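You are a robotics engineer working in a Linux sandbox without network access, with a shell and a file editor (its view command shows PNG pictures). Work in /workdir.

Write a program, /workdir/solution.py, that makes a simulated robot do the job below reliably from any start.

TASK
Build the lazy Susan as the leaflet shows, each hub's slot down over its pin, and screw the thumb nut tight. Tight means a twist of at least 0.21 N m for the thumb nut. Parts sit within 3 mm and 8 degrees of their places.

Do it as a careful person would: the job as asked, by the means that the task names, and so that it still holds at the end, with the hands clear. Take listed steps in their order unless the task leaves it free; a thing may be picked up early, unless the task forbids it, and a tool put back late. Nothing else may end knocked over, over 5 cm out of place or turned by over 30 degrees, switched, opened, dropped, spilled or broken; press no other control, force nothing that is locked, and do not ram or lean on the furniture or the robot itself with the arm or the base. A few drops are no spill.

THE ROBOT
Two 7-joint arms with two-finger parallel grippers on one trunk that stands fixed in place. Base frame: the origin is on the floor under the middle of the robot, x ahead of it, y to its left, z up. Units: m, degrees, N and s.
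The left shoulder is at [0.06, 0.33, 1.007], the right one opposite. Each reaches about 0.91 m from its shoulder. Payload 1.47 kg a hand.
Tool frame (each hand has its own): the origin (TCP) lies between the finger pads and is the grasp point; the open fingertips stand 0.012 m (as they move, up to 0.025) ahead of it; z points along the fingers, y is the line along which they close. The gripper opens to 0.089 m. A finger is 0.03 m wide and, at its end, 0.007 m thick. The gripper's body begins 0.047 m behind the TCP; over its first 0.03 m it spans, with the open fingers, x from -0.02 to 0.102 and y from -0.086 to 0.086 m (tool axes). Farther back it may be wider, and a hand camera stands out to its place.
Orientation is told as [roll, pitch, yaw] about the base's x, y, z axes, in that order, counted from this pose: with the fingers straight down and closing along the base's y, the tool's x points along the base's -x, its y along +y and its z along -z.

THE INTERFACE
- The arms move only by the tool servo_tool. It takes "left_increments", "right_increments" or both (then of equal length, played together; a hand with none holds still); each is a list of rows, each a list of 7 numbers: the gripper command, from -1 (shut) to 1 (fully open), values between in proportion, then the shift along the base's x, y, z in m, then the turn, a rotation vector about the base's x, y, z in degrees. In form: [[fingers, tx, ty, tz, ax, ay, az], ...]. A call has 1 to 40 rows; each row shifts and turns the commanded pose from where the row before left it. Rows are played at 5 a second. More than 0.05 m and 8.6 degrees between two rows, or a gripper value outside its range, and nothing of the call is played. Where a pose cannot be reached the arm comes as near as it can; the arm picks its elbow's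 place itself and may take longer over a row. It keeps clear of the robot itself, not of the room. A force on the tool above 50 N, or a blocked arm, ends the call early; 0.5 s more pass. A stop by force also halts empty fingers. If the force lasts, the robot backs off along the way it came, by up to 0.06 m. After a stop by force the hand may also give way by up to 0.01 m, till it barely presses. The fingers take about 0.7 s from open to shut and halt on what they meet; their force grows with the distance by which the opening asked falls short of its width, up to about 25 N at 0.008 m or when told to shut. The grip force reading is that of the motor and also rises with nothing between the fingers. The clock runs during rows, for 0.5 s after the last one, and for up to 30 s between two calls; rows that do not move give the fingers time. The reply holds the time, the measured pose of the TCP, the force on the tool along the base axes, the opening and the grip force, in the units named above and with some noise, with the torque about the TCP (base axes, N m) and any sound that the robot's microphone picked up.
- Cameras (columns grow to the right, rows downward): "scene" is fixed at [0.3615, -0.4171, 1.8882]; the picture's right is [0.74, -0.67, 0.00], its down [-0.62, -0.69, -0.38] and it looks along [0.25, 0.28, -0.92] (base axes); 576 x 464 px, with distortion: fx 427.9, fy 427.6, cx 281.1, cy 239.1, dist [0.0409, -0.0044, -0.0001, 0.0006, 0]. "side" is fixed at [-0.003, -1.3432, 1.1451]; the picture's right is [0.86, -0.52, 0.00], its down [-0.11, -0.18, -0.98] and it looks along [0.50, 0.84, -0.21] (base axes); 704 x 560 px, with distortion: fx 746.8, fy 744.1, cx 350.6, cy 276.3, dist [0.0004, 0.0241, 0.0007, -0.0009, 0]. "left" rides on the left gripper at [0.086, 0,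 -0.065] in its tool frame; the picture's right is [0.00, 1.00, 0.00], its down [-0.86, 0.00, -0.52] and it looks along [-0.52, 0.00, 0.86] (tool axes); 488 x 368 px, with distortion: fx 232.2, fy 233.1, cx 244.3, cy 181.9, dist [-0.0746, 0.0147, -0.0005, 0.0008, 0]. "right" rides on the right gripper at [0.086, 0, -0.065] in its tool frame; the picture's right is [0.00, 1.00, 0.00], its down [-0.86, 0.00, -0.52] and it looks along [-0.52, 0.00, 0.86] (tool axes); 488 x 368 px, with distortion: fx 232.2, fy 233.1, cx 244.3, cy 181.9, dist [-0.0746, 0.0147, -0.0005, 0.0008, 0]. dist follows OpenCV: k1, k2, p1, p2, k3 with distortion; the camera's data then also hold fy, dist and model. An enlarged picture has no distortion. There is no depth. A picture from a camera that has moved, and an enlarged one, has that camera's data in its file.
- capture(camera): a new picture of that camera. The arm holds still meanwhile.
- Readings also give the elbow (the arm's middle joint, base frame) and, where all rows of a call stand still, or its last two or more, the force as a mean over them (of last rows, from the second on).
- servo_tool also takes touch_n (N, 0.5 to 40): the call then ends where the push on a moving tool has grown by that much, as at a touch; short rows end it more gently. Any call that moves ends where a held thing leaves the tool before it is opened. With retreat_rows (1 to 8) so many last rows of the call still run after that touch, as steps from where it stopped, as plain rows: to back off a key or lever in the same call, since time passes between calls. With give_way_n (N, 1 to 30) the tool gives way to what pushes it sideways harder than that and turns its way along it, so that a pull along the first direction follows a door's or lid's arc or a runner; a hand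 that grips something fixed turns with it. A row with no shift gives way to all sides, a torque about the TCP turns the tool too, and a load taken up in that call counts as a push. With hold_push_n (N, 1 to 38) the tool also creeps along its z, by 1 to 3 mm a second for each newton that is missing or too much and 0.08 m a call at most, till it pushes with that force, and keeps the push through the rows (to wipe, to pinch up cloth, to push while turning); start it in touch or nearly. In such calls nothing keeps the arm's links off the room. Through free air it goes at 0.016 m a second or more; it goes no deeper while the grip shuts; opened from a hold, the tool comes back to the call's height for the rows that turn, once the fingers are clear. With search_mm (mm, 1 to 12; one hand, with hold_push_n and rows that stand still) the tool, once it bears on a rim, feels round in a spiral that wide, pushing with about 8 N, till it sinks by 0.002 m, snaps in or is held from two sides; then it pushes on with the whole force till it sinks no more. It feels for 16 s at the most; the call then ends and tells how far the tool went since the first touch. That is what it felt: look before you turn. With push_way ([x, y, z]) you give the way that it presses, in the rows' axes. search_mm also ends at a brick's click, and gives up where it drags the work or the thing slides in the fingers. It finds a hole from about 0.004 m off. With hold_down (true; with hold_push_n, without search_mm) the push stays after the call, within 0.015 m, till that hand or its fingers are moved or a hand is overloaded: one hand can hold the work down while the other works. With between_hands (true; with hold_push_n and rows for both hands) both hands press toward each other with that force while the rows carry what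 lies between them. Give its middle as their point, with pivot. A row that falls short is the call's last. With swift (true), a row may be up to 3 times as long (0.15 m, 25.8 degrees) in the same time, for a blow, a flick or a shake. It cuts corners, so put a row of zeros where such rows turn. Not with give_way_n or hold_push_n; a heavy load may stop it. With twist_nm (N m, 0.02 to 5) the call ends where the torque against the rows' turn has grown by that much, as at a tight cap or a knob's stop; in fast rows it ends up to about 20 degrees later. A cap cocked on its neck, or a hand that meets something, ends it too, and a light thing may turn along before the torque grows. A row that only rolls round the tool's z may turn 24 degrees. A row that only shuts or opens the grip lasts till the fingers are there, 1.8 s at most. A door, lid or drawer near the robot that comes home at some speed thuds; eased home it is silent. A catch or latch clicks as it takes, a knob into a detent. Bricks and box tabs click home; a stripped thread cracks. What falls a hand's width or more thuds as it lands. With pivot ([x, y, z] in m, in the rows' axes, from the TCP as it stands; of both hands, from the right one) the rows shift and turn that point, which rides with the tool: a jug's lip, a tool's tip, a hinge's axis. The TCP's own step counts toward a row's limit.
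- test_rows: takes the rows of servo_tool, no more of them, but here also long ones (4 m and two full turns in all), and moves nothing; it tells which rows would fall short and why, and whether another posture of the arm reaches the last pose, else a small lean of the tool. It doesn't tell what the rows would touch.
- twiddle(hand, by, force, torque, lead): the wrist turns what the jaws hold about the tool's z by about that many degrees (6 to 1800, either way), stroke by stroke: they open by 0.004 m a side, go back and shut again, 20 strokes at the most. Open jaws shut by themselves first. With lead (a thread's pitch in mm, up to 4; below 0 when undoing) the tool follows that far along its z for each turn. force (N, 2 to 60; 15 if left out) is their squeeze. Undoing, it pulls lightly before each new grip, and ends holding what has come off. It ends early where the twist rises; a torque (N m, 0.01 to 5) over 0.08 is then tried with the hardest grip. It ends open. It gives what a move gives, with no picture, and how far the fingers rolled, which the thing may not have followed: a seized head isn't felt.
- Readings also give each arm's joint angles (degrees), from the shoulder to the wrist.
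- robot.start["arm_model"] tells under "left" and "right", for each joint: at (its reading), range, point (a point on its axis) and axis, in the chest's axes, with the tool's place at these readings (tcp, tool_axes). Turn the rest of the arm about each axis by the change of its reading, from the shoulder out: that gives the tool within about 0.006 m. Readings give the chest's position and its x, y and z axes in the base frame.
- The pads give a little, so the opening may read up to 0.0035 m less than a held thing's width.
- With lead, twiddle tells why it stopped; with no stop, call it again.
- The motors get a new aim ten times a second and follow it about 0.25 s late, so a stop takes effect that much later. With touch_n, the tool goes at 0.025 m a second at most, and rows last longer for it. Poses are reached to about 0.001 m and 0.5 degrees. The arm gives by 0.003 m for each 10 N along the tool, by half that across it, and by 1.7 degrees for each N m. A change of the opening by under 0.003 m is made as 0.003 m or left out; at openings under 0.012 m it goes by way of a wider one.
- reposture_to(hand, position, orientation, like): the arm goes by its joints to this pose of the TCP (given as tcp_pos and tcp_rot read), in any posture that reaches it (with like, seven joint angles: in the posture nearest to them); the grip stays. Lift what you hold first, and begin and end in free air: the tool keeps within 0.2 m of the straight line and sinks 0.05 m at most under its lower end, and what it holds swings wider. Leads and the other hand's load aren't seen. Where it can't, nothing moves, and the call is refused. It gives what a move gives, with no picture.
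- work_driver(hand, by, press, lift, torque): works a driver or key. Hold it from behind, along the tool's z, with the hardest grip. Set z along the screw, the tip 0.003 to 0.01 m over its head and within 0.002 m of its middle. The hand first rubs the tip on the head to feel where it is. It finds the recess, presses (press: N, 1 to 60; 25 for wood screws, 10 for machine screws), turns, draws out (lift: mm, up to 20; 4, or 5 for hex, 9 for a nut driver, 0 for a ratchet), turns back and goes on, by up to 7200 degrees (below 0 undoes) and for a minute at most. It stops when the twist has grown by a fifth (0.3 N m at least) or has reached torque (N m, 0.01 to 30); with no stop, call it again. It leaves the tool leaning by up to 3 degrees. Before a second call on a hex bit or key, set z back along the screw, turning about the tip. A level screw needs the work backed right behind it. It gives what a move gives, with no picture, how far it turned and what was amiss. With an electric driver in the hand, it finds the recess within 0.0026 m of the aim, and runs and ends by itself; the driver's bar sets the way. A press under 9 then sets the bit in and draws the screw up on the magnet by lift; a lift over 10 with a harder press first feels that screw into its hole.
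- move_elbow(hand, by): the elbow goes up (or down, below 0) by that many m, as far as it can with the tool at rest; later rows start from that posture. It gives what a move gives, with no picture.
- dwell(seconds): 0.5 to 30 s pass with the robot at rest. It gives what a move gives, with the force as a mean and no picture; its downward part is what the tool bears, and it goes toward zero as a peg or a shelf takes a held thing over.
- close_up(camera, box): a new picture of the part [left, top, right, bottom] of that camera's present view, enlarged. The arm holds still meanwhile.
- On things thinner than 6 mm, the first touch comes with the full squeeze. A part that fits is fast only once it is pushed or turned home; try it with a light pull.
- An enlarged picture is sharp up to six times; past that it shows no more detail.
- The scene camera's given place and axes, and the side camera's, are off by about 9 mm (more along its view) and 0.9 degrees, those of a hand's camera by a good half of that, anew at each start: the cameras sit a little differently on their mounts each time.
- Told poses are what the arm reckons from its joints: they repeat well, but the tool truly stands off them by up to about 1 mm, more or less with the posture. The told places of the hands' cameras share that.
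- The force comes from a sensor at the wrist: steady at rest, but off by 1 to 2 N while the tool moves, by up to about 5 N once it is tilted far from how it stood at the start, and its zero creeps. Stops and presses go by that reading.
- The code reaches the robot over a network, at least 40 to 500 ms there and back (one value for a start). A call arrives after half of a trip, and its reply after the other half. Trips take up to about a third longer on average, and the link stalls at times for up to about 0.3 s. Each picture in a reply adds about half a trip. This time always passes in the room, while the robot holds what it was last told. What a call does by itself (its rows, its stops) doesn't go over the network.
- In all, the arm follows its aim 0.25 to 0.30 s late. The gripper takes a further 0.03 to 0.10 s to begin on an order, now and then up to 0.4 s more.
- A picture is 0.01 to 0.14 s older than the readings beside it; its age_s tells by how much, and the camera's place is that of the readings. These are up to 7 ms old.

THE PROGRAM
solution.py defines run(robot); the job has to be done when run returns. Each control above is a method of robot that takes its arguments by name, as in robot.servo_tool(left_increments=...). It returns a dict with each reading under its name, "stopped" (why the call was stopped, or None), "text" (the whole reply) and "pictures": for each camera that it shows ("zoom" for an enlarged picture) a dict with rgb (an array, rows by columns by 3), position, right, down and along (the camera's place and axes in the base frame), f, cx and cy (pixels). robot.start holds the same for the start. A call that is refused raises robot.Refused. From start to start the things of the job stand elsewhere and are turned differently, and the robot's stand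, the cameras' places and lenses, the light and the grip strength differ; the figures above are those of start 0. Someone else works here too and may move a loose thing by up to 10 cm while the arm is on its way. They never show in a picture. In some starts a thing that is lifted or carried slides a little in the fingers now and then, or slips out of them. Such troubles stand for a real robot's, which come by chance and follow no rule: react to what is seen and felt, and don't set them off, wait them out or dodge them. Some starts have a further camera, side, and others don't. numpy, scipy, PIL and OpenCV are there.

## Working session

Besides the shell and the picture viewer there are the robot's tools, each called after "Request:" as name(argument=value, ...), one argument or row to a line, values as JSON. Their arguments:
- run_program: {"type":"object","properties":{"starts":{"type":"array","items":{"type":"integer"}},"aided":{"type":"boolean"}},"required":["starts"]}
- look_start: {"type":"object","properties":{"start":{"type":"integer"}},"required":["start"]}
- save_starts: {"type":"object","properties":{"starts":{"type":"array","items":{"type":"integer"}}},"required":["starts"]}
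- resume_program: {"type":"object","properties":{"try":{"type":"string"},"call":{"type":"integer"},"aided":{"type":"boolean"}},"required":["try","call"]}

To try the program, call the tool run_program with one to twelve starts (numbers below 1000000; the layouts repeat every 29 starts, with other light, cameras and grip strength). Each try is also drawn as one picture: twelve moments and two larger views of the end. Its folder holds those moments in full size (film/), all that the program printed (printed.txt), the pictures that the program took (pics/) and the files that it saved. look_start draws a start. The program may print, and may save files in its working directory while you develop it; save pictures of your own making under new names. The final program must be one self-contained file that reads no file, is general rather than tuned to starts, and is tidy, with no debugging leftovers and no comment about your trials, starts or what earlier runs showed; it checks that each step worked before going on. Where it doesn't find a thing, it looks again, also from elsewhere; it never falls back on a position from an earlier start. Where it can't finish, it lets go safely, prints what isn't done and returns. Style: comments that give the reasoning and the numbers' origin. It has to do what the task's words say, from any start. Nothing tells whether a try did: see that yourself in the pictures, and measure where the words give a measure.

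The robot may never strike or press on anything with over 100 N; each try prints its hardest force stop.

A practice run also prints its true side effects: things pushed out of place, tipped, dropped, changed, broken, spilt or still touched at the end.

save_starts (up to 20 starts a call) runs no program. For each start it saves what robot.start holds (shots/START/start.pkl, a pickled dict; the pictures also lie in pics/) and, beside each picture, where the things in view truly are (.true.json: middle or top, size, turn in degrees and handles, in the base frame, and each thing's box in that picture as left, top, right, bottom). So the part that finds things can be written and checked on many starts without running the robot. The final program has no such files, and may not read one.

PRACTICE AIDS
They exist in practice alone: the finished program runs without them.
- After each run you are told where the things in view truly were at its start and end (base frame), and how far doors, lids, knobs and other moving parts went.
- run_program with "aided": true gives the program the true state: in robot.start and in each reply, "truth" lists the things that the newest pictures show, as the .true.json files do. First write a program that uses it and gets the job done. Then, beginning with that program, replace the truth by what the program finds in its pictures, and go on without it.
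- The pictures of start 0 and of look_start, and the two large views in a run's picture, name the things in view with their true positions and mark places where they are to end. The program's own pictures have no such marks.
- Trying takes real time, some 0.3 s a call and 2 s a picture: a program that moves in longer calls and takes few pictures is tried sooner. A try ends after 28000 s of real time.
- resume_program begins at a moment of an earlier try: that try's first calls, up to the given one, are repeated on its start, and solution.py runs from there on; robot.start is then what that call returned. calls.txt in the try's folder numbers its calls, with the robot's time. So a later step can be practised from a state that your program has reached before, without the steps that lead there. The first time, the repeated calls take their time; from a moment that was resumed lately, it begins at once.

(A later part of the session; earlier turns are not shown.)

```bash
cd /workdir && sed -n 401,800p src/50_job.py; cat dev/wrap.py
```

```text
    def watch_hole(self, hand, hole):
        """Bring a hand's camera to where it sees a hole from the side, past the other hand."""
        offset, towards = ((-0.038, 0.135, 0.018), -50) if hand is self.left else ((-0.078, -0.085, 0.014), 45)
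        hand.order = FULL_OPENING
        self.travel(hand, hole + offset, tool(towards, 62))

    def start_pin(self, height):
        """Stick a pin 12 mm into its hole, which is as far as it stands out of the fingers."""
        if self.attempts and not self.bench.has_shelf:
            self.find_base()
        hand, thing = self.choose("pin")
        self.fetch_pin(hand, thing)
        helper, hole, yaw = self.other(hand), self.bench.socket + height * UP, self.bench.yaw
        # The left arm points along the hole only with its hand rolled to the side.
        grip = about(heading(yaw), -50 if hand is self.left else 0) @ tool(yaw)
        tip = hand.load.place + PIN_HALF * hand.load.axes[:, 2]
        self.travel(hand, hole - (POLE_R + 0.015) * heading(yaw), grip, tip)
        self.watch_hole(helper, hole)
        for _ in range(8):
            between = (hole + hand.at(tip)) / 2
            hole, _, middle, axes, share = locate_pin_at_hole(hand.look(between, 0.035), helper.look(between, 0.035), hole, yaw, *hand.held())
            if share < 0.5:
                raise Mishap("the pin and its hole are not to be seen")
            hand.saw_held(middle, axes)
            tip = hand.load.place + PIN_HALF * hand.load.axes[:, 2]
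            mouth = hole - POLE_R * heading(yaw)
            near = np.linalg.norm(hand.at(tip) - mouth) < 0.007
            hand.aim(mouth - 0.004 * heading(yaw), swing(axes[:, 2], heading(yaw)) @ hand.axes, tip)
            if near:
                self.pin_depth = 0.011
                if hand.feel(mouth + 0.012 * heading(yaw), 4, tip, 0.002) < 0.004:
                    break
                self.pin_depth = None
                hand.go(mouth - 0.005 * heading(yaw), None, tip)
        else:
            raise Mishap("the pin does not enter its hole")
        hand.release(0.012)
        hand.shift(-0.04 * heading(yaw))

    def centre_pin(self, hole):
        """The right hand takes the pin by its tail, levels it and slides it till it stands out equally."""
        hand, yaw = self.right, self.bench.yaw
        if self.left.astray:
            self.park(self.left)
        self.watch_hole(self.left, hole)
        # The tail goes 9.5 mm between the pads, so high up that their upper corners stay off the pole.
        tail = np.array([0.006, 0, fingertip(2 * PIN_R)]) - 0.0095 * tool(0).T @ heading(0)
        for tolerance in (0.0014, 0.0014, 0.0016, 0.002, 0.0022):
            hand.order = 0.05
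            self.travel(hand, hole - 0.075 * heading(yaw), tool(yaw), tail)
            centre = hole + (self.pin_depth - 0.0345) * heading(yaw)
            lookers = [self.left] if self.pin_depth > PIN_THROUGH else [hand, self.left]
            views = [h.look(centre, 0.04) for h in lookers]
            for depth in (self.pin_depth, 0.011, 0.021, 0.032, 0.042):
                seen, middle, axes, share = locate_pin_in_hole(views, hole, yaw, depth)
                if share >= 0.5:
                    break
            else:
                self.pin_depth, self.lost_at = None, hole
                raise Mishap("the pin is not to be seen in its hole")
            out = (middle - seen) @ heading(yaw)
            if abs(out) < tolerance:
                self.pin_depth, self.pin_yaw = None, azimuth(axes[:, 2])
                return
            if hand in lookers:
                hole = seen
            # Shutting swings the pin square to the pads.
            hanging = pin_axes(np.radians(yaw), np.arcsin(axes[2, 2]))
            middle = at_height(hole + out * heading(yaw), hole[2] + middle[2] - seen[2])
            end, grip = middle - PIN_HALF * hanging[:, 2], swing(heading(yaw), hanging[:, 2]) @ tool(yaw)
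            hand.order = 0.02
            hand.go(end - 0.006 * heading(yaw), grip, tail)
            hand.aim(end, grip, tail)
            hand.grasp("pin", middle, hanging, 2 * PIN_R)
            hand.aim(at_height(middle, hole[2] - 0.0002), tool(yaw), hand.load.place)
            short = hand.feel(hole, 4, hand.load.place, 0.002)
            self.pin_depth = PIN_HALF + POLE_R + np.sign(out) * short
            hand.release(0.012)
            hand.shift(-0.02 * heading(yaw))
        raise Mishap("the pin does not slide home")

    def fit_pin(self, height):
        if self.pin_depth is None:
            self.start_pin(height)
        self.centre_pin(self.bench.socket + height * UP)
        self.wanted.remove("pin")

    # ------------------------------------------------------------ parts that go over the pole

    def see_top(self, hand, bare):
        """The pole leans in its socket as the last touch left it, by up to 8 mm at its top."""
        top, share = locate_pole_top(hand.look(self.bench.top + 0.008 * UP, 0.04), self.bench.top, bare)
        if share < 0.55:
            raise Mishap("the pole's top is not where it was seen")
        self.bench.top = at_height(top, self.bench.top[2])

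    def hover(self, hand, towards, point):
        """Go to where the camera sees the pole's top past a held part. The wrist is nearly straight up there,
        and a hand that arrives from the side may twist it round, which costs 10 cm of reach. So the hand
        arrives pointing away from its shoulder, by way of its home if need be, and only then turns."""
        def pose(towards):
            return self.bench.top + (STUD_LENGTH + 0.014) * UP - 0.07 * heading(towards) - tool(towards) @ point, tool(towards)

        straight = pose(hand.facing(self.bench.top))
        way = self.bench.route(hand, straight)
        joints = hand.arm.follow(hand.joints, [p for a, b in zip([hand.pose] + way, way) for p in line(a, b)])
        if joints is None or abs(joints[6]) > 55:
            self.travel(hand, hand.home, tool(0))
            hand.lift_elbow()
        self.travel(hand, *straight)
        if not hand.is_at(*pose(towards)):
            hand.go(*pose(towards))

    def bring_over(self, hand, towards):
        """Hold the part upright 5 mm over the stud's tip."""
        kind = hand.load.kind
        self.hover(hand, towards, hand.load.place)
        view = hand.look(hand.held()[0] + ROUND[kind].height * UP, 0.04)
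        foot, axes, share = locate_held(view, kind, *hand.held())
        if share < 0.55:
            raise Mishap(f"the {kind} has shifted too far in the fingers")
        hand.saw_held(foot, axes)
        if kind != "shelf":
            self.see_top(hand, bare=kind != "nut")
        upright = swing(hand.held()[1][:, 2], UP) @ hand.axes
        hand.go(self.bench.top + (STUD_LENGTH + 0.012) * UP, upright, hand.load.place)
        hand.aim(self.bench.top + (STUD_LENGTH + 0.005) * UP, upright, hand.load.place)

    def on_axis(self, z):
        """The point of the leaning pole's axis at a height."""
        socket, top = self.bench.socket, self.bench.top
        return socket + (top - socket) * (z - socket[2]) / (top[2] - socket[2])

    def leave(self, hand):
        hand.shift(0.03 * UP - 0.06 * heading(azimuth(hand.axes[:, 2])))

    def lower(self, hand, seat):
        """Lead the held part down till it bears on something. Tells whether the pole is in its bore."""
        kind, top = hand.load.kind, self.bench.top[2]
        rim = top + STUD_LENGTH * (kind == "plate")
        for _ in range(4):
            entering = hand.held()[0][2] > top - 0.015
            if not entering or hand.feel(self.on_axis(max(seat - 0.004, top - 0.02)), 4, hand.load.place) < 0.004:
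                if hand.held()[0][2] > seat + 0.004:
                    hand.feel(self.on_axis(seat - 0.004), 6, hand.load.place, 0.005)
            z = hand.held()[0][2]
            if z > rim - 0.004:
                return False
            # A part may have slid some mm in the pads unseen, and a hub may ride on its pin.
            if z < seat + (0.015 if kind == "hub" else 0.008):
                break
            # It has tipped in the pads and jams; a pull would draw the pole out of its socket. Rocked by
            # twice its play, it turns in the pads till it lies against one side, whichever way it was.
            play = min(np.degrees(0.001 / min(rim - z, ROUND[kind].height)), 8)
            middle = hand.load.place + min(rim - z, ROUND[kind].height) / 2 * hand.load.axes[:, 2]
            for tip in (2 * play, -play):
                hand.go(hand.at(middle), about(hand.axes[:, 1], tip) @ hand.axes, middle)
            hand.saw_held(hand.at(middle) - (hand.at(middle)[2] - z) * UP, swing(hand.held()[1][:, 2], UP) @ hand.held()[1])
        return True

    def put_on(self, kind, seat):
        """Fetch a part, lead it down the pole to its seat (a height) and let go."""
        if self.attempts and not self.bench.has_shelf:
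            self.find_base()
        hand, thing = self.choose(kind)
        towards = hand.facing(self.bench.socket)
        if kind == "shelf":
            # A shelf hides the pole from the camera above it, so the look comes first.
            hand.order = 0.05
            self.hover(hand, towards, low_corner(0.05))
            self.see_top(hand, bare=True)
        self.fetch_round(hand, thing)
        if kind == "hub":
            towards += wrap(self.pin_yaw - azimuth(tool(towards) @ hand.load.axes[:, 0]), 180)
        self.lead_down(hand, seat, towards)

    def lead_down(self, hand, seat, towards):
        for _ in range(3):
            self.bring_over(hand, towards)
            if self.lower(hand, seat):
                self.on_pole = True
                return hand.release()
            self.lift_off(hand)
        raise Mishap(f"the {hand.load.kind} does not go over the pole")

    def lift_off(self, hand):
        self.on_pole = False
        hand.go(self.on_axis(self.bench.top[2] + STUD_LENGTH + 0.014), None, hand.load.place, 0.015)

    def feel_foot(self, hand, kind, seat):
        """How far over its seat a part on the pole is: the fingers straddle the pole, 2.5 mm from it,
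        and come down on the part's top. That holds however it lay in the fingers."""
        part, point = ROUND[kind], low_corner(0.024)
        top = seat + part.height
        if hand.order < 2 * part.radius:
            hand.set_fingers(2 * part.radius + 0.016)
        hand.go(self.on_axis(max(top + 0.012, hand.at(point)[2] + part.height)), None, point)
        hand.set_fingers(0.024)
        hand.feel(self.on_axis(top - 0.006), 3, point, 0.005)
        return hand.at(point)[2] - top

    def reseat(self, hand, kind, seat, over):
        """Take a part again that has come to rest too high: on the pole's top, or a hub on its pin."""
        part = ROUND[kind]
        hand.set_fingers(2 * part.radius + 0.016)
        hand.go(self.on_axis(seat + over + part.height / 2), None, low_corner(2 * part.radius), 0.01)
        hand.grasp(kind, self.on_axis(seat + over), np.eye(3), 2 * part.radius)
        if seat + over > self.bench.top[2] - 0.004:
            self.lift_off(hand)
            return self.lead_down(hand, seat, azimuth(hand.axes[:, 2]))
        for turn in (7, -14, 21, -28, 35, -42) if kind == "hub" else (0,):
            hand.go(self.on_axis(seat + over + 0.002), yawed(turn) @ hand.axes, hand.load.place)
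            if hand.feel(self.on_axis(seat - 0.004), 6, hand.load.place, 0.002) < 0.007:
                break
        hand.release()

    def slide_on(self, kind, seat):
        if not self.on_pole:
            self.put_on(kind, seat)
        hand = self.worker
        over = self.feel_foot(hand, kind, seat)
        if over > 0.003:
            self.reseat(hand, kind, seat, over)
            over = self.feel_foot(hand, kind, seat)
        if over > 0.003:
            hand.shift(0.005 * UP)
            raise Mishap(f"the {kind} stands {1000 * over:.0f} mm over its seat")
        self.leave(hand)
        if over < -0.0035:
            self.on_pole = False
            raise Mishap(f"the {kind} is not on the pole")
        radius, height = (TRAY_R, TRAY_HEIGHT) if kind == "shelf" else (ROUND[kind].radius, ROUND[kind].height)
        self.bench.stack.append(drum(ORIGIN, radius, seat, seat + height))
        self.wanted.remove(kind)

    # ------------------------------------------------------------ the thumb nut

    def turn_about(self, hand, place, point, start, end, pitch, settle):
        steps = np.linspace(start, end, int(abs(end - start) / 8) + 2)[1:]
        hand.play([(place - tool(a, pitch) @ point, tool(a, pitch)) for a in steps], settle)

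    def stroke_range(self, hand, place, point, pitch, most):
        """The azimuths between which the hand can swing about the nut with its elbow well bent."""
        middle, ends = hand.facing(place), []
        for way in (1, -1):
            joints, end = ELBOW_UP, middle
            for towards in middle + way * np.arange(0, most + 1, 5):
                joints = hand.arm.solve(place - tool(towards, pitch) @ point, tool(towards, pitch), joints)
                if joints is None or joints[3] < 50:
                    break
                end = towards
            ends.append(end)
        return ends

    def start_nut(self):
        """Set the nut on the stud and give it its first turn in the same grip, so that the thread takes it."""
        hand, thing = self.choose("nut")
        self.fetch_round(hand, thing)
        start, end = self.stroke_range(hand, self.bench.top + STUD_LENGTH * UP, hand.load.place, 60, 25)
        self.bring_over(hand, start)
        tip = self.bench.top + STUD_LENGTH * UP
        if not 0.002 < hand.feel(tip - 0.007 * UP, 2, hand.load.place, 0.001) < 0.012:
            hand.shift(0.02 * UP)
            raise Mishap("the nut does not meet the stud")
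        foot, turned = hand.held()[0] - 0.0003 * UP, yawed(end - start) @ hand.axes
        hand.play(line(hand.pose, (foot - turned @ hand.load.place, turned), hand.load.place))
        self.on_pole, self.nut_turns = True, 0.0
        hand.release()

    def tighten_nut(self):
        """Stroke by stroke, with the fingers nearly level so that the nut lies well between the pads."""
        hand, pitch = self.right, 82
        if self.bench.over_pole(self.worker.at(low_corner(0))):
            self.leave(self.worker)
        self.park(self.left)
        foot = self.bench.top + (STUD_LENGTH - 0.001) * UP
        point = np.array([-0.015, 0, 0.012]) - tool(0, pitch).T @ (0.008 * UP)
        start, end = self.stroke_range(hand, foot, point, pitch, 45)
        hand.order = 0.044
        self.travel(hand, foot - 0.04 * heading(start), tool(start, pitch), point)
        hand.go(foot, None, point, 0.01)
        seated, twists = self.bench.top[2] + ROUND["plate"].height, []
        while self.nut_turns < 12:
            place = at_height(foot, max(foot[2] - PITCH * self.nut_turns, seated))
            self.turn_about(hand, place, point, azimuth(hand.axes[:, 2]), start, pitch, 3)
            idle = hand.moment[2]
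            try:
                hand.grasp("nut", place, np.eye(3), 2 * ROUND["nut"].radius)
            except Mishap:
                # It may have fallen off, unless the thread already holds it.
                self.on_pole, self.lost_at = self.nut_turns > 1.5, foot
                self.leave(hand)
                raise
            # The twist rises within 5 degrees and is read well only at rest: short steps for the last turn.
            stops = np.linspace(start, end, 2 if self.nut_turns < 5.4 else round((start - end) / 13) + 1)
            for a, b in zip(stops, stops[1:]):
                self.turn_about(hand, hand.at(point), point, a, b, pitch, 4)
                if hand.moment[2] - idle > TIGHT + 0.09:
                    break
            self.nut_turns += (start - b) / 360
            # The sensor's zero changes with the posture, so the twist is what goes when the fingers open.
            loaded = hand.moment[2]
            hand.release(0.012)
            twists.append(loaded - hand.moment[2])
            # It is read to 0.015 N m. Weak fingers slip early; then the mean of three strokes has to do.
            if twists[-1] > TIGHT + 0.05 or sum(twists[-3:]) / 3 > TIGHT + 0.015:
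                self.leave(hand)
                # The stud stands 8.8 mm out of the plate, which is 7 turns less the thread's lead-in.
                if self.nut_turns < 4.5:
                    raise Unfinished("the thumb nut binds before it is down")
                print(f"The thumb nut took {twists[-1]:.2f} N m.")
                return
        raise Unfinished("the thumb nut does not come tight")

    def fit_nut(self):
        if not self.on_pole:
            self.start_nut()
        self.tighten_nut()

    # ------------------------------------------------------------ the whole

    def steps(self):
        yield "look over the table", self.survey
        for hand in (self.right, self.left):
            yield f"check the {hand.side} camera", partial(self.calibrate, hand)
        yield "stand the pole in the base", self.stand_pole
        for tier, height in zip(("lower", "upper"), HOLE_HEIGHTS):
            yield f"fit the {tier} pin", partial(self.fit_pin, height)
            seat = SOCKET_TOP + height - HUB_DROP
            for kind in ("hub", "ring", "shelf", "collar"):
                yield f"fit the {tier} {kind}", partial(self.slide_on, kind, seat)
                seat += ROUND[kind].height
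        yield "fit the pivot plate", partial(self.slide_on, "plate", SOCKET_TOP + POLE_LENGTH)
        yield "screw the thumb nut tight", self.fit_nut

    def empty_hands(self):
        """What is on the pole or in it already is let go there; anything else is put back."""
        for hand in self.hands:
            if not hand.load:
                continue
            place, _ = hand.held()
            if self.pin_depth or self.bench.over_pole(place) and place[2] < self.bench.top[2] + STUD_LENGTH:
                self.on_pole = True
                hand.release()
            else:
                self.put_back(hand)

    def attempt(self, name, step):
        self.on_pole = False
        for self.attempts in range(10):
            try:
                self.empty_hands()
                return step()
            except (Mishap, ValueError) as mishap:  # the latter from a fit that breaks down
                print(f"{name}: {mishap}")
                if isinstance(mishap, Slipped):
                    self.lost_at, self.on_pole = mishap.place, self.bench.over_pole(mishap.place)
        raise Unfinished("ten attempts failed")


def run(robot):
    job = Job(robot)
    steps = list(job.steps())
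    try:
        while steps:
            job.attempt(*steps[0])
            steps.pop(0)
        print("The lazy Susan is built.")
    except (Unfinished, robot.Refused) as trouble:
        print(f"Stopped: {trouble}. Not done: {', '.join(name for name, _ in steps)}.")
    try:
        job.empty_hands()
        for hand in job.hands:
            job.park(hand)
    except (Mishap, robot.Refused) as trouble:
        print(f"The hands are not parked: {trouble}")


# ================= development wrapper (not part of the final program)
import builtins, pickle, traceback, time as _time, warnings
warnings.simplefilter('ignore')
np.set_printoptions(precision=4, suppress=True, linewidth=220)
_LOG = open('log.txt', 'w'); _REC = open('rec.pkl', 'wb'); _S = dict(n=0, t=0, T={})
def _log(*a): builtins.print(*a, file=_LOG, flush=True)
def print(*a): builtins.print(f"[{_S['n']} t{_S['t']:.0f}]", *a); _log('!!', *a)
def _rec(x): pickle.dump(x, _REC); _REC.flush()
def _short(x):
    if isinstance(x, View): return f'V{x.n}'
    if isinstance(x, np.ndarray): return 'R' + str(turn_of(x).round(1)) if x.shape == (3, 3) else str(x)
    if isinstance(x, (float, np.floating)): return f'{x:.3f}'
    if isinstance(x, (list, tuple)): return '(' + ' '.join(_short(y) for y in x) + ')'
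    return str(x)
def _pack(x):
    if isinstance(x, View): return dict(view=x.n, opening=x.opening, mount=x.mount0)
    return [_pack(y) for y in x] if isinstance(x, list) else x
_vinit = View.__init__
def _vi(self, picture, opening, mount):
    _vinit(self, picture, opening, mount); self.n = picture.get('n'); self.mount0 = mount
View.__init__ = _vi
def _wrap(name):
    f = globals()[name]
    def g(*a, **k):
        packed = [_pack(x) for x in a]; r = f(*a, **k)
        _rec(dict(fit=name, args=packed, kw=k, out=r, T=dict(_S['T']), n=_S['n']))
        _log('  ~', name, _short(a[0]), a[1] if isinstance(a[1], str) else '', '->', _short(r)); return r
    globals()[name] = g
for _n in [n for n in list(globals()) if n.startswith(('locate_', 'calibrate_on_base'))]: _wrap(_n)
_upd = Bench.update
def _u(self, view, *a, **k):
    r = _upd(self, view, *a, **k); _log('  ~ map', view.n, ' '.join(f'{t.kind}({t.place[0]:.3f},{t.place[1]:.3f};{t.score:.2f})' for t in r)); return r
Bench.update = _u
class _Robot:
    def __init__(s, r): s.r = r; s.start = r.start; s.Refused = r.Refused; s.note(r.start)
    def note(s, r):
        for t in r.get('truth', []):
            for k in [k for k, o in _S['T'].items() if o['name'] == t['name'] and (t['name'] in ('carousel base', 'carousel pole', 'pole rest', 'pivot plate', 'thumb nut') or np.linalg.norm(np.subtract(o['centre'], t['centre'])) < 0.004)]: del _S['T'][k]
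            _S['T'][(t['name'], _S['n'], tuple(t['centre']))] = t
    def __getattr__(s, name):
        def call(**k):
            try: r = getattr(s.r, name)(**k)
            except s.Refused as e: _log('REFUSED', name, e); raise
            _S['n'] += 1; _S['t'] = r.get('time', _S['t']); s.note(r)
            for cam, p in r.get('pictures', {}).items():
                p['n'] = _S['n']; q = dict(p); q['rgb'] = cv2.imencode('.png', p['rgb'])[1]; q['cam'] = k.get('camera'); q['truth'] = r.get('truth'); _rec(dict(pic=q))
                if r.get('truth') and cam == 'zoom':
                    c = np.array(p['position']); d = np.array(p['along'])
                    near = sorted([t for t in r['truth'] if 'rest' not in t['name']], key=lambda t: np.linalg.norm(t['centre'] - c - 0.12 * d))[:2]
                    _log(_S['n'], 'zoom', k['camera'][0], ' '.join(f"{t['name'].split()[-1]}{t['centre']}y{t['yaw']:.0f}t{t['tilt']}" for t in near))
            h = k.get('hand') or ('left' if 'left_increments' in k else 'right')
            if h + '_tcp_pos' in r and name not in ('capture', 'close_up'):
                R = Rotation.from_euler('xyz', r[h + '_tcp_rot'], degrees=True).as_matrix() @ FINGERS_DOWN
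                ex = [l[:110] for l in r['text'].split('\n') if l and not l.startswith(('left_', 'right_', 'time', 'chest')) and 'stops so far' not in l and 'joints allow' not in l]
                _log(_S['n'], f"t{r['time']:.0f}", name[:4], h[0], len(k.get(h + '_increments', [])), np.array(r[h + '_tcp_pos']), f'az{azimuth(R[:, 2]):.0f}', 'F', r[h + '_ft_force'], 'M', r[h + '_moment'][2], 'o', r[h + '_opening'],
                     np.round(r[h + '_joint angles']).astype(int), 'touch' if 'touch_n' in k else '', ex or '')
            return r
        return call
_att = Job.attempt
def _a(self, name, step):
    if STOP and STOP in name: raise Unfinished('dev stop')
    _log('==', name); _att(self, name, step)
Job.attempt = _a
_run = run
def run(robot):
    try: _run(_Robot(robot))
    except Exception: builtins.print(traceback.format_exc()[-900:]); _log(traceback.format_exc())
    builtins.print(f"calls {_S['n']} time {_S['t']:.0f} cpu {_time.process_time():.0f}")
# ---- injected drops
import random as _random
DROP = {}
_play = Hand.play
def _p(self, poses, settle=2, **o):
    job = _S.get('job')
    if self.load and not o and len(poses) > 3 and _S.get('drop') and _S['step'].endswith(self.load.kind + _S['tail']) and not job.on_pole and not job.pin_depth:
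        at = [t + a @ self.load.place for t, a in poses]
        ks = [k for k, p in enumerate(at) if 0.03 < p[2] - job.bench.floor_under(p) < _S['high']]
        if ks and (_random.random() < 0.75 if len(poses) > 5 else _random.random() < 0.15):
            k = _random.choice(ks); _S['drop'] -= 1
            rows = [[-1 if i < k else 2 * (self.load.width + 0.02) / FULL_OPENING - 1, *(b - a), *turn_of(B @ A.T)] for i, ((a, A), (b, B)) in enumerate(zip([self.pose] + poses, poses))][:k + 2]
            print(f'INJECT {self.load.kind} at {at[k].round(3)} over {at[k][2] - job.bench.floor_under(at[k]):.2f}')
            self.robot.servo_tool(**{self.side + '_increments': np.array(rows, float).tolist()})
            return _play(self, [], 4)
    _play(self, poses, settle, **o)
Hand.play = _p
_att2 = Job.attempt
def _a2(self, name, step):
    kind = [k for k in DROP if k in name.replace('in the base', '')]
    _S.update(job=self, step=name, tail=' in the base' if 'pole' in name else ' tight' if 'nut' in name else '', high=_random.choice([0.12, 0.12, 0.2]), drop=int(bool(kind) and _random.random() < DROP[kind[0]]))
    _att2(self, name, step)
Job.attempt = _a2
_feel_foot = Job.feel_foot
def _ff(self, hand, kind, seat):
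    r = _feel_foot(self, hand, kind, seat); _log(f'  ~ over {kind} {r * 1e3:.1f}'); return r
Job.feel_foot = _ff
_look = Hand.look
def _lk(self, *a):
    b, n = self.tcp, _S['n']; r = _look(self, *a)
    if _S['n'] > n + 1: _log(f'  ~ moved {np.linalg.norm(self.tcp - b) * 1e3:.1f} in {_S["n"] - n}')
    return r
Hand.look = _lk
```

Request:
run_program(
  starts=[16],
  aided=true,
)

```text
start 16: the program ran to its end; ended at 1045 s after 500 calls; force stops 0; side effects: none; picture: runs/039_start16/film.png
truly, at the start (base frame, m): carousel base middle [0.724, -0.109, 0.761], turned -88.0 degrees; carousel pole middle [0.571, -0.102, 0.759], turned 4.0 degrees; shelf pin middle [0.697, 0.04, 0.757], turned -90.0 degrees; shelf hub middle [0.575, 0.112, 0.751], turned -75.0 degrees; bearing ring middle [0.583, 0.192, 0.744], turned -65.0 degrees; carousel shelf middle [0.755, 0.225, 0.755], turned -90.0 degrees; shelf collar middle [0.558, 0.269, 0.747], turned -86.0 degrees; shelf pin middle [0.638, -0.278, 0.757], turned -80.0 degrees; shelf hub middle [0.636, -0.408, 0.751], turned -77.0 degrees; bearing ring middle [0.555, -0.363, 0.744], turned -101.0 degrees; carousel shelf middle [0.851, -0.395, 0.755], turned -102.0 degrees; shelf collar middle [0.548, -0.463, 0.747], turned -97.0 degrees; pivot plate middle [0.699, 0.418, 0.746], turned -123.0 degrees; thumb nut middle [0.608, -0.524, 0.747], turned -65.0 degrees; pin rest middle [0.638, -0.277, 0.748], turned -80.0 degrees; pole rest middle [0.572, -0.101, 0.749], turned -86.0 degrees
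truly, at the end (base frame, m): carousel base middle [0.724, -0.108, 0.761], turned -88.0 degrees; carousel pole middle [0.724, -0.108, 0.892], turned 90.0 degrees; shelf pin middle [0.724, -0.109, 0.801], turned -92.0 degrees; shelf hub middle [0.724, -0.108, 0.807], turned -93.0 degrees; bearing ring middle [0.724, -0.108, 0.937], turned -86.0 degrees; carousel shelf middle [0.724, -0.108, 0.956], turned -117.0 degrees; shelf collar middle [0.724, -0.108, 0.978], turned -115.0 degrees; shelf pin middle [0.723, -0.108, 0.916], turned -92.0 degrees; shelf hub middle [0.723, -0.108, 0.922], turned -93.0 degrees; bearing ring middle [0.724, -0.108, 0.822], turned -82.0 degrees; carousel shelf middle [0.724, -0.108, 0.841], turned -83.0 degrees; shelf collar middle [0.724, -0.108, 0.863], turned -66.0 degrees; pivot plate middle [0.724, -0.107, 1.013], turned 180.0 degrees; thumb nut middle [0.724, -0.108, 1.026], turned -30.0 degrees; pin rest middle [0.638, -0.277, 0.748], turned -80.0 degrees; pin rest middle [0.696, 0.04, 0.748], turned -89.0 degrees
[497 t1033] The thumb nut took 0.33 N m.
[497 t1033] The lazy Susan is built.
calls 500 time 1045 cpu 91
```

Request:
run_program(
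  starts=[21,23,25,26,27,28,31,48,51],
  aided=true,
)

```text
start 21: the program ran to its end; ended at 1220 s after 551 calls; force stops 0; side effects: none; picture: runs/040_start21/film.png
truly, at the start (base frame, m): carousel base middle [0.802, -0.106, 0.761], turned -88.0 degrees; carousel pole middle [0.588, -0.111, 0.759], turned 0.0 degrees; shelf pin middle [0.638, 0.067, 0.757], turned -112.0 degrees; shelf hub middle [0.57, 0.081, 0.751], turned -83.0 degrees; bearing ring middle [0.579, 0.21, 0.744], turned -99.0 degrees; carousel shelf middle [0.767, 0.254, 0.755], turned -83.0 degrees; shelf collar middle [0.57, 0.289, 0.747], turned -110.0 degrees; shelf pin middle [0.758, -0.281, 0.757], turned -73.0 degrees; shelf hub middle [0.577, -0.334, 0.751], turned -96.0 degrees; bearing ring middle [0.663, -0.276, 0.744], turned -97.0 degrees; carousel shelf middle [0.763, -0.468, 0.755], turned -87.0 degrees; shelf collar middle [0.582, -0.494, 0.747], turned -102.0 degrees; pivot plate middle [0.563, 0.385, 0.746], turned -81.0 degrees; thumb nut middle [0.568, -0.577, 0.747], turned -91.0 degrees; pole rest middle [0.589, -0.111, 0.749], turned -90.0 degrees; pin rest middle [0.638, 0.067, 0.748], turned -112.0 degrees
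truly, at the end (base frame, m): carousel base middle [0.802, -0.106, 0.761], turned -88.0 degrees; carousel pole middle [0.802, -0.106, 0.892], turned 90.0 degrees; shelf pin middle [0.802, -0.106, 0.916], turned -92.0 degrees; shelf hub middle [0.803, -0.106, 0.807], turned -92.0 degrees; bearing ring middle [0.802, -0.106, 0.937], turned -111.0 degrees; carousel shelf middle [0.803, -0.106, 0.841], turned -110.0 degrees; shelf collar middle [0.802, -0.106, 0.978], turned -138.0 degrees; shelf pin middle [0.802, -0.106, 0.801], turned -92.0 degrees; shelf hub middle [0.802, -0.106, 0.922], turned -93.0 degrees; bearing ring middle [0.802, -0.106, 0.822], turned -87.0 degrees; carousel shelf middle [0.802, -0.106, 0.956], turned -59.0 degrees; shelf collar middle [0.802, -0.106, 0.863], turned -65.0 degrees; pivot plate middle [0.802, -0.105, 1.013], turned -120.0 degrees; thumb nut middle [0.802, -0.106, 1.026], turned -60.0 degrees; pin rest middle [0.758, -0.281, 0.748], turned -73.0 degrees; pin rest middle [0.638, 0.067, 0.748], turned -112.0 degrees
[371 t794] screw the thumb nut tight: the nut is not where it was seen
[373 t797] screw the thumb nut tight: the nut is not where it was seen
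[550 t1216] The thumb nut took 0.41 N m.
[550 t1216] The lazy Susan is built.
calls 551 time 1220 cpu 104

start 23: the program ran to its end; ended at 1204 s after 499 calls; force stops 0; side effects: none; picture: runs/040_start23/film.png
truly, at the start (base frame, m): carousel base middle [0.728, -0.105, 0.761], turned -85.0 degrees; carousel pole middle [0.565, -0.06, 0.759], turned -4.0 degrees; shelf pin middle [0.739, 0.071, 0.757], turned -93.0 degrees; shelf hub middle [0.571, 0.134, 0.751], turned -97.0 degrees; bearing ring middle [0.558, 0.205, 0.744], turned -88.0 degrees; carousel shelf middle [0.754, 0.232, 0.755], turned -90.0 degrees; shelf collar middle [0.563, 0.288, 0.747], turned -53.0 degrees; shelf pin middle [0.693, -0.268, 0.757], turned -86.0 degrees; shelf hub middle [0.572, -0.335, 0.751], turned -103.0 degrees; bearing ring middle [0.549, -0.407, 0.744], turned -86.0 degrees; carousel shelf middle [0.751, -0.432, 0.755], turned -90.0 degrees; shelf collar middle [0.575, -0.472, 0.747], turned -109.0 degrees; pivot plate middle [0.57, 0.387, 0.746], turned -76.0 degrees; thumb nut middle [0.608, -0.602, 0.747], turned -104.0 degrees; pole rest middle [0.566, -0.06, 0.749], turned -94.0 degrees
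truly, at the end (base frame, m): carousel base middle [0.728, -0.105, 0.761], turned -85.0 degrees; carousel pole middle [0.728, -0.105, 0.892], turned 93.0 degrees; shelf pin middle [0.73, -0.105, 0.916], turned -87.0 degrees; shelf hub middle [0.729, -0.105, 0.922], turned -87.0 degrees; bearing ring middle [0.729, -0.105, 0.937], turned -110.0 degrees; carousel shelf middle [0.729, -0.105, 0.956], turned -117.0 degrees; shelf collar middle [0.729, -0.105, 0.978], turned -87.0 degrees; shelf pin middle [0.729, -0.105, 0.801], turned -89.0 degrees; shelf hub middle [0.729, -0.105, 0.807], turned -89.0 degrees; bearing ring middle [0.728, -0.105, 0.822], turned -61.0 degrees; carousel shelf middle [0.728, -0.105, 0.841], turned -66.0 degrees; shelf collar middle [0.728, -0.105, 0.863], turned -81.0 degrees; pivot plate middle [0.728, -0.104, 1.013], turned -117.0 degrees; thumb nut middle [0.728, -0.105, 1.026], turned -56.0 degrees; pin rest middle [0.693, -0.268, 0.748], turned -86.0 degrees; pin rest middle [0.739, 0.071, 0.748], turned -93.0 degrees
[496 t1191] The thumb nut took 0.33 N m.
[496 t1191] The lazy Susan is built.
calls 499 time 1204 cpu 100

start 25: the program ran to its end; ended at 1354 s after 627 calls; force stops 0; side effects: none; picture: runs/040_start25/film.png
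truly, at the start (base frame, m): carousel base middle [0.729, -0.099, 0.761], turned -91.0 degrees; carousel pole middle [0.563, -0.125, 0.759], turned 1.0 degrees; shelf pin middle [0.734, 0.068, 0.757], turned -104.0 degrees; shelf hub middle [0.573, 0.109, 0.751], turned -90.0 degrees; bearing ring middle [0.584, 0.179, 0.744], turned -87.0 degrees; carousel shelf middle [0.764, 0.237, 0.755], turned -90.0 degrees; shelf collar middle [0.552, 0.25, 0.747], turned -89.0 degrees; shelf pin middle [0.638, -0.251, 0.757], turned -92.0 degrees; shelf hub middle [0.6, -0.324, 0.751], turned -114.0 degrees; bearing ring middle [0.557, -0.411, 0.744], turned -85.0 degrees; carousel shelf middle [0.843, -0.418, 0.755], turned -103.0 degrees; shelf collar middle [0.64, -0.404, 0.747], turned -110.0 degrees; pivot plate middle [0.568, 0.361, 0.746], turned -107.0 degrees; thumb nut middle [0.553, -0.552, 0.747], turned -125.0 degrees; pole rest middle [0.564, -0.125, 0.749], turned -89.0 degrees; pin rest middle [0.638, -0.251, 0.748], turned -92.0 degrees
truly, at the end (base frame, m): carousel base middle [0.729, -0.099, 0.761], turned -91.0 degrees; carousel pole middle [0.729, -0.099, 0.892], turned 86.0 degrees; shelf pin middle [0.729, -0.099, 0.801], turned -95.0 degrees; shelf hub middle [0.73, -0.099, 0.922], turned -96.0 degrees; bearing ring middle [0.728, -0.099, 0.822], turned -107.0 degrees; carousel shelf middle [0.73, -0.099, 0.956], turned -111.0 degrees; shelf collar middle [0.73, -0.099, 0.978], turned -115.0 degrees; shelf pin middle [0.73, -0.099, 0.916], turned -95.0 degrees; shelf hub middle [0.73, -0.099, 0.807], turned -95.0 degrees; bearing ring middle [0.73, -0.099, 0.937], turned -58.0 degrees; carousel shelf middle [0.729, -0.099, 0.841], turned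 -82.0 degrees; shelf collar middle [0.729, -0.099, 0.863], turned -88.0 degrees; pivot plate middle [0.729, -0.098, 1.013], turned -124.0 degrees; thumb nut middle [0.729, -0.099, 1.026], turned -81.0 degrees; pin rest middle [0.638, -0.252, 0.748], turned -91.0 degrees; pin rest middle [0.733, 0.068, 0.748], turned -104.0 degrees
[67 t161] fit the lower pin: the fingers cannot get at the pin
[74 t178] fit the lower pin: the fingers cannot get at the pin
[193 t412] fit the lower shelf: the left arm does not reach [ 0.72 -0.09  1.08]
[202 t424] fit the lower shelf: the left arm does not reach [ 0.71 -0.09  1.09]
[236 t494] fit the lower shelf: the left arm does not reach [ 0.72 -0.09  1.07]
[245 t507] fit the lower shelf: the left arm does not reach [ 0.71 -0.09  1.09]
[461 t937] fit the pivot plate: the plate slipped out of the fingers
[625 t1344] The thumb nut took 0.36 N m.
[625 t1344] The lazy Susan is built.
calls 627 time 1353 cpu 144

start 26: the program ran to its end; ended at 1229 s after 538 calls; force stops 0; side effects: none; picture: runs/040_start26/film.png
truly, at the start (base frame, m): carousel base middle [0.741, -0.1, 0.761], turned -90.0 degrees; carousel pole middle [0.555, -0.08, 0.759], turned 2.0 degrees; shelf pin middle [0.621, 0.046, 0.757], turned -100.0 degrees; shelf hub middle [0.562, 0.11, 0.751], turned -88.0 degrees; bearing ring middle [0.607, 0.215, 0.744], turned -85.0 degrees; carousel shelf middle [0.799, 0.233, 0.755], turned -95.0 degrees; shelf collar middle [0.55, 0.217, 0.747], turned -86.0 degrees; shelf pin middle [0.595, -0.256, 0.757], turned -103.0 degrees; shelf hub middle [0.644, -0.371, 0.751], turned -114.0 degrees; bearing ring middle [0.555, -0.324, 0.744], turned -98.0 degrees; carousel shelf middle [0.831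, -0.43, 0.755], turned -85.0 degrees; shelf collar middle [0.578, -0.477, 0.747], turned -127.0 degrees; pivot plate middle [0.61, 0.362, 0.746], turned -103.0 degrees; thumb nut middle [0.599, -0.556, 0.747], turned -116.0 degrees; pole rest middle [0.556, -0.079, 0.749], turned -88.0 degrees; pin rest middle [0.595, -0.256, 0.748], turned -103.0 degrees
truly, at the end (base frame, m): carousel base middle [0.741, -0.1, 0.761], turned -90.0 degrees; carousel pole middle [0.741, -0.1, 0.892], turned 88.0 degrees; shelf pin middle [0.741, -0.1, 0.801], turned -93.0 degrees; shelf hub middle [0.742, -0.1, 0.807], turned -94.0 degrees; bearing ring middle [0.741, -0.1, 0.937], turned -109.0 degrees; carousel shelf middle [0.741, -0.1, 0.841], turned -123.0 degrees; shelf collar middle [0.741, -0.1, 0.863], turned -111.0 degrees; shelf pin middle [0.743, -0.1, 0.916], turned -93.0 degrees; shelf hub middle [0.741, -0.1, 0.922], turned -94.0 degrees; bearing ring middle [0.741, -0.1, 0.822], turned -83.0 degrees; carousel shelf middle [0.741, -0.1, 0.956], turned -62.0 degrees; shelf collar middle [0.741, -0.1, 0.978], turned -93.0 degrees; pivot plate middle [0.741, -0.099, 1.013], turned -150.0 degrees; thumb nut middle [0.741, -0.1, 1.026], turned -87.0 degrees; pin rest middle [0.595, -0.257, 0.748], turned -103.0 degrees; pin rest middle [0.621, 0.047, 0.748], turned -100.0 degrees
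[383 t829] screw the thumb nut tight: the nut slipped out of the fingers
[536 t1219] The thumb nut took 0.33 N m.
[536 t1219] The lazy Susan is built.
calls 538 time 1229 cpu 100

start 27: the program ran to its end; ended at 1277 s after 558 calls; force stops 0; side effects: none; picture: runs/040_start27/film.png
truly, at the start (base frame, m): carousel base middle [0.776, -0.109, 0.761], turned -83.0 degrees; carousel pole middle [0.576, -0.129, 0.759], turned -4.0 degrees; shelf pin middle [0.709, 0.059, 0.757], turned -83.0 degrees; shelf hub middle [0.578, 0.117, 0.751], turned -92.0 degrees; bearing ring middle [0.589, 0.197, 0.744], turned -86.0 degrees; carousel shelf middle [0.771, 0.244, 0.755], turned -84.0 degrees; shelf collar middle [0.595, 0.256, 0.747], turned -89.0 degrees; shelf pin middle [0.636, -0.262, 0.757], turned -87.0 degrees; shelf hub middle [0.581, -0.333, 0.751], turned -90.0 degrees; bearing ring middle [0.57, -0.401, 0.744], turned -115.0 degrees; carousel shelf middle [0.765, -0.441, 0.755], turned -84.0 degrees; shelf collar middle [0.573, -0.461, 0.747], turned -92.0 degrees; pivot plate middle [0.56, 0.362, 0.746], turned -97.0 degrees; thumb nut middle [0.545, -0.523, 0.747], turned -98.0 degrees; pole rest middle [0.577, -0.129, 0.749], turned -94.0 degrees; pin rest middle [0.636, -0.262, 0.748], turned -87.0 degrees
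truly, at the end (base frame, m): carousel base middle [0.777, -0.109, 0.761], turned -83.0 degrees; carousel pole middle [0.777, -0.108, 0.892], turned 95.0 degrees; shelf pin middle [0.778, -0.108, 0.801], turned -86.0 degrees; shelf hub middle [0.777, -0.108, 0.922], turned -86.0 degrees; bearing ring middle [0.777, -0.109, 0.937], turned -116.0 degrees; carousel shelf middle [0.776, -0.109, 0.956], turned -109.0 degrees; shelf collar middle [0.776, -0.108, 0.978], turned -114.0 degrees; shelf pin middle [0.777, -0.109, 0.916], turned -86.0 degrees; shelf hub middle [0.776, -0.108, 0.807], turned -87.0 degrees; bearing ring middle [0.776, -0.108, 0.822], turned -92.0 degrees; carousel shelf middle [0.777, -0.109, 0.841], turned -61.0 degrees; shelf collar middle [0.777, -0.109, 0.863], turned -64.0 degrees; pivot plate middle [0.776, -0.108, 1.013], turned -145.0 degrees; thumb nut middle [0.777, -0.108, 1.026], turned -60.0 degrees; pin rest middle [0.636, -0.263, 0.748], turned -87.0 degrees; pin rest middle [0.709, 0.059, 0.748], turned -83.0 degrees
[102 t234] fit the lower hub: the hub is not where it was seen
[108 t247] fit the lower hub: the hub is not where it was seen
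[556 t1271] The thumb nut took 0.31 N m.
[556 t1271] The lazy Susan is built.
calls 558 time 1277 cpu 110

start 28: the program ran to its end; ended at 1244 s after 542 calls; force stops 0; side effects: none; picture: runs/040_start28/film.png
truly, at the start (base frame, m): carousel base middle [0.787, -0.09, 0.761], turned -82.0 degrees; carousel pole middle [0.567, -0.098, 0.759], turned 8.0 degrees; shelf pin middle [0.59, 0.077, 0.757], turned -100.0 degrees; shelf hub middle [0.561, 0.134, 0.751], turned -85.0 degrees; bearing ring middle [0.579, 0.208, 0.744], turned -90.0 degrees; carousel shelf middle [0.76, 0.245, 0.755], turned -92.0 degrees; shelf collar middle [0.576, 0.31, 0.747], turned -100.0 degrees; shelf pin middle [0.646, -0.278, 0.757], turned -93.0 degrees; shelf hub middle [0.576, -0.288, 0.751], turned -103.0 degrees; bearing ring middle [0.634, -0.482, 0.744], turned -117.0 degrees; carousel shelf middle [0.855, -0.417, 0.755], turned -112.0 degrees; shelf collar middle [0.564, -0.353, 0.747], turned -109.0 degrees; pivot plate middle [0.578, 0.373, 0.746], turned -87.0 degrees; thumb nut middle [0.64, -0.601, 0.747], turned -110.0 degrees; pin rest middle [0.59, 0.077, 0.748], turned -100.0 degrees; pole rest middle [0.568, -0.097, 0.749], turned -82.0 degrees
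truly, at the end (base frame, m): carousel base middle [0.787, -0.09, 0.761], turned -82.0 degrees; carousel pole middle [0.787, -0.09, 0.892], turned 96.0 degrees; shelf pin middle [0.787, -0.09, 0.916], turned -85.0 degrees; shelf hub middle [0.788, -0.089, 0.922], turned -86.0 degrees; bearing ring middle [0.787, -0.089, 0.822], turned -109.0 degrees; carousel shelf middle [0.787, -0.09, 0.956], turned -118.0 degrees; shelf collar middle [0.787, -0.09, 0.978], turned -165.0 degrees; shelf pin middle [0.787, -0.089, 0.801], turned -85.0 degrees; shelf hub middle [0.788, -0.09, 0.807], turned -85.0 degrees; bearing ring middle [0.788, -0.09, 0.937], turned -87.0 degrees; carousel shelf middle [0.788, -0.089, 0.841], turned -90.0 degrees; shelf collar middle [0.788, -0.089, 0.863], turned -91.0 degrees; pivot plate middle [0.787, -0.089, 1.013], turned -115.0 degrees; thumb nut middle [0.787, -0.09, 1.026], turned -71.0 degrees; pin rest middle [0.646, -0.278, 0.748], turned -93.0 degrees; pin rest middle [0.589, 0.076, 0.748], turned -99.0 degrees
[541 t1240] The thumb nut took 0.44 N m.
[541 t1240] The lazy Susan is built.
calls 542 time 1244 cpu 101

start 31: the program ran to its end; ended at 1125 s after 551 calls; force stops 0; side effects: none; picture: runs/040_start31/film.png
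truly, at the start (base frame, m): carousel base middle [0.8, -0.095, 0.761], turned -82.0 degrees; carousel pole middle [0.592, -0.101, 0.759], turned -1.0 degrees; shelf pin middle [0.738, 0.08, 0.757], turned -90.0 degrees; shelf hub middle [0.57, 0.121, 0.751], turned -65.0 degrees; bearing ring middle [0.554, 0.214, 0.744], turned -98.0 degrees; carousel shelf middle [0.776, 0.254, 0.755], turned -98.0 degrees; shelf collar middle [0.554, 0.287, 0.747], turned -107.0 degrees; shelf pin middle [0.725, -0.256, 0.757], turned -81.0 degrees; shelf hub middle [0.568, -0.315, 0.751], turned -85.0 degrees; bearing ring middle [0.569, -0.382, 0.744], turned -90.0 degrees; carousel shelf middle [0.809, -0.459, 0.755], turned -81.0 degrees; shelf collar middle [0.625, -0.406, 0.747], turned -93.0 degrees; pivot plate middle [0.568, 0.375, 0.746], turned -105.0 degrees; thumb nut middle [0.577, -0.53, 0.747], turned -100.0 degrees; pole rest middle [0.593, -0.101, 0.749], turned -91.0 degrees; pin rest middle [0.725, -0.256, 0.748], turned -81.0 degrees
truly, at the end (base frame, m): carousel base middle [0.8, -0.095, 0.761], turned -82.0 degrees; carousel pole middle [0.8, -0.095, 0.892], turned 96.0 degrees; shelf pin middle [0.801, -0.095, 0.916], turned -87.0 degrees; shelf hub middle [0.8, -0.095, 0.807], turned -87.0 degrees; bearing ring middle [0.8, -0.095, 0.937], turned -120.0 degrees; carousel shelf middle [0.8, -0.095, 0.841], turned -126.0 degrees; shelf collar middle [0.8, -0.095, 0.978], turned -144.0 degrees; shelf pin middle [0.801, -0.095, 0.801], turned -86.0 degrees; shelf hub middle [0.799, -0.095, 0.922], turned -88.0 degrees; bearing ring middle [0.801, -0.095, 0.822], turned -88.0 degrees; carousel shelf middle [0.8, -0.095, 0.956], turned -62.0 degrees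; shelf collar middle [0.8, -0.095, 0.863], turned -67.0 degrees; pivot plate middle [0.8, -0.094, 1.013], turned -63.0 degrees; thumb nut middle [0.8, -0.095, 1.026], turned -68.0 degrees; pin rest middle [0.725, -0.256, 0.748], turned -80.0 degrees; pin rest middle [0.738, 0.08, 0.748], turned -90.0 degrees
[549 t1116] The thumb nut took 0.42 N m.
[549 t1116] The lazy Susan is built.
calls 551 time 1125 cpu 104

start 48: the program ran to its end; ended at 1155 s after 533 calls; force stops 0; side effects: none; picture: runs/040_start48/film.png
truly, at the start (base frame, m): carousel base middle [0.789, -0.094, 0.761], turned -88.0 degrees; carousel pole middle [0.557, -0.14, 0.759], turned -1.0 degrees; shelf pin middle [0.627, 0.079, 0.757], turned -59.0 degrees; shelf hub middle [0.556, 0.139, 0.751], turned -94.0 degrees; bearing ring middle [0.561, 0.207, 0.744], turned -81.0 degrees; carousel shelf middle [0.764, 0.253, 0.755], turned -89.0 degrees; shelf collar middle [0.596, 0.265, 0.747], turned -83.0 degrees; shelf pin middle [0.673, -0.262, 0.757], turned -78.0 degrees; shelf hub middle [0.653, -0.334, 0.751], turned -107.0 degrees; bearing ring middle [0.56, -0.401, 0.744], turned -72.0 degrees; carousel shelf middle [0.858, -0.455, 0.755], turned -75.0 degrees; shelf collar middle [0.588, -0.464, 0.747], turned -90.0 degrees; pivot plate middle [0.589, 0.331, 0.746], turned -95.0 degrees; thumb nut middle [0.642, -0.484, 0.747], turned -60.0 degrees; pole rest middle [0.558, -0.14, 0.749], turned -91.0 degrees; pin rest middle [0.627, 0.079, 0.748], turned -59.0 degrees
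truly, at the end (base frame, m): carousel base middle [0.789, -0.094, 0.761], turned -88.0 degrees; carousel pole middle [0.789, -0.094, 0.892], turned 90.0 degrees; shelf pin middle [0.788, -0.093, 0.916], turned -91.0 degrees; shelf hub middle [0.789, -0.094, 0.922], turned -91.0 degrees; bearing ring middle [0.789, -0.093, 0.822], turned -100.0 degrees; carousel shelf middle [0.79, -0.093, 0.841], turned -115.0 degrees; shelf collar middle [0.789, -0.093, 0.863], turned -120.0 degrees; shelf pin middle [0.788, -0.094, 0.801], turned -90.0 degrees; shelf hub middle [0.789, -0.094, 0.807], turned -91.0 degrees; bearing ring middle [0.789, -0.094, 0.937], turned -46.0 degrees; carousel shelf middle [0.789, -0.093, 0.956], turned -48.0 degrees; shelf collar middle [0.789, -0.093, 0.978], turned -59.0 degrees; pivot plate middle [0.789, -0.093, 1.013], turned -120.0 degrees; thumb nut middle [0.789, -0.094, 1.026], turned -29.0 degrees; pin rest middle [0.673, -0.262, 0.748], turned -78.0 degrees; pin rest middle [0.627, 0.079, 0.748], turned -59.0 degrees
[532 t1151] The thumb nut took 0.41 N m.
[532 t1151] The lazy Susan is built.
calls 533 time 1155 cpu 101

start 51: the program ran to its end; ended at 1070 s after 557 calls; force stops 0; side effects: none; picture: runs/040_start51/film.png
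truly, at the start (base frame, m): carousel base middle [0.753, -0.102, 0.761], turned -94.0 degrees; carousel pole middle [0.552, -0.081, 0.759], turned 3.0 degrees; shelf pin middle [0.644, 0.071, 0.757], turned -79.0 degrees; shelf hub middle [0.567, 0.108, 0.751], turned -84.0 degrees; bearing ring middle [0.574, 0.205, 0.744], turned -78.0 degrees; carousel shelf middle [0.774, 0.253, 0.755], turned -97.0 degrees; shelf collar middle [0.555, 0.267, 0.747], turned -82.0 degrees; shelf pin middle [0.627, -0.3, 0.757], turned -101.0 degrees; shelf hub middle [0.661, -0.408, 0.751], turned -69.0 degrees; bearing ring middle [0.576, -0.365, 0.744], turned -74.0 degrees; carousel shelf middle [0.868, -0.446, 0.755], turned -107.0 degrees; shelf collar middle [0.566, -0.46, 0.747], turned -86.0 degrees; pivot plate middle [0.581, 0.362, 0.746], turned -101.0 degrees; thumb nut middle [0.644, -0.486, 0.747], turned -60.0 degrees; pole rest middle [0.553, -0.081, 0.749], turned -87.0 degrees; pin rest middle [0.644, 0.071, 0.748], turned -79.0 degrees
truly, at the end (base frame, m): carousel base middle [0.753, -0.102, 0.761], turned -94.0 degrees; carousel pole middle [0.753, -0.102, 0.892], turned 84.0 degrees; shelf pin middle [0.753, -0.102, 0.801], turned -98.0 degrees; shelf hub middle [0.754, -0.101, 0.807], turned -99.0 degrees; bearing ring middle [0.753, -0.101, 0.937], turned -96.0 degrees; carousel shelf middle [0.753, -0.101, 0.841], turned -126.0 degrees; shelf collar middle [0.753, -0.101, 0.978], turned -111.0 degrees; shelf pin middle [0.753, -0.101, 0.916], turned -98.0 degrees; shelf hub middle [0.753, -0.102, 0.922], turned -98.0 degrees; bearing ring middle [0.753, -0.101, 0.822], turned -55.0 degrees; carousel shelf middle [0.753, -0.101, 0.956], turned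 -83.0 degrees; shelf collar middle [0.753, -0.101, 0.863], turned -58.0 degrees; pivot plate middle [0.753, -0.101, 1.013], turned -131.0 degrees; thumb nut middle [0.753, -0.102, 1.026], turned -30.0 degrees; pin rest middle [0.627, -0.3, 0.748], turned -101.0 degrees; pin rest middle [0.644, 0.071, 0.748], turned -79.0 degrees
[554 t1060] The thumb nut took 0.34 N m.
[554 t1060] The lazy Susan is built.
calls 557 time 1070 cpu 106
```

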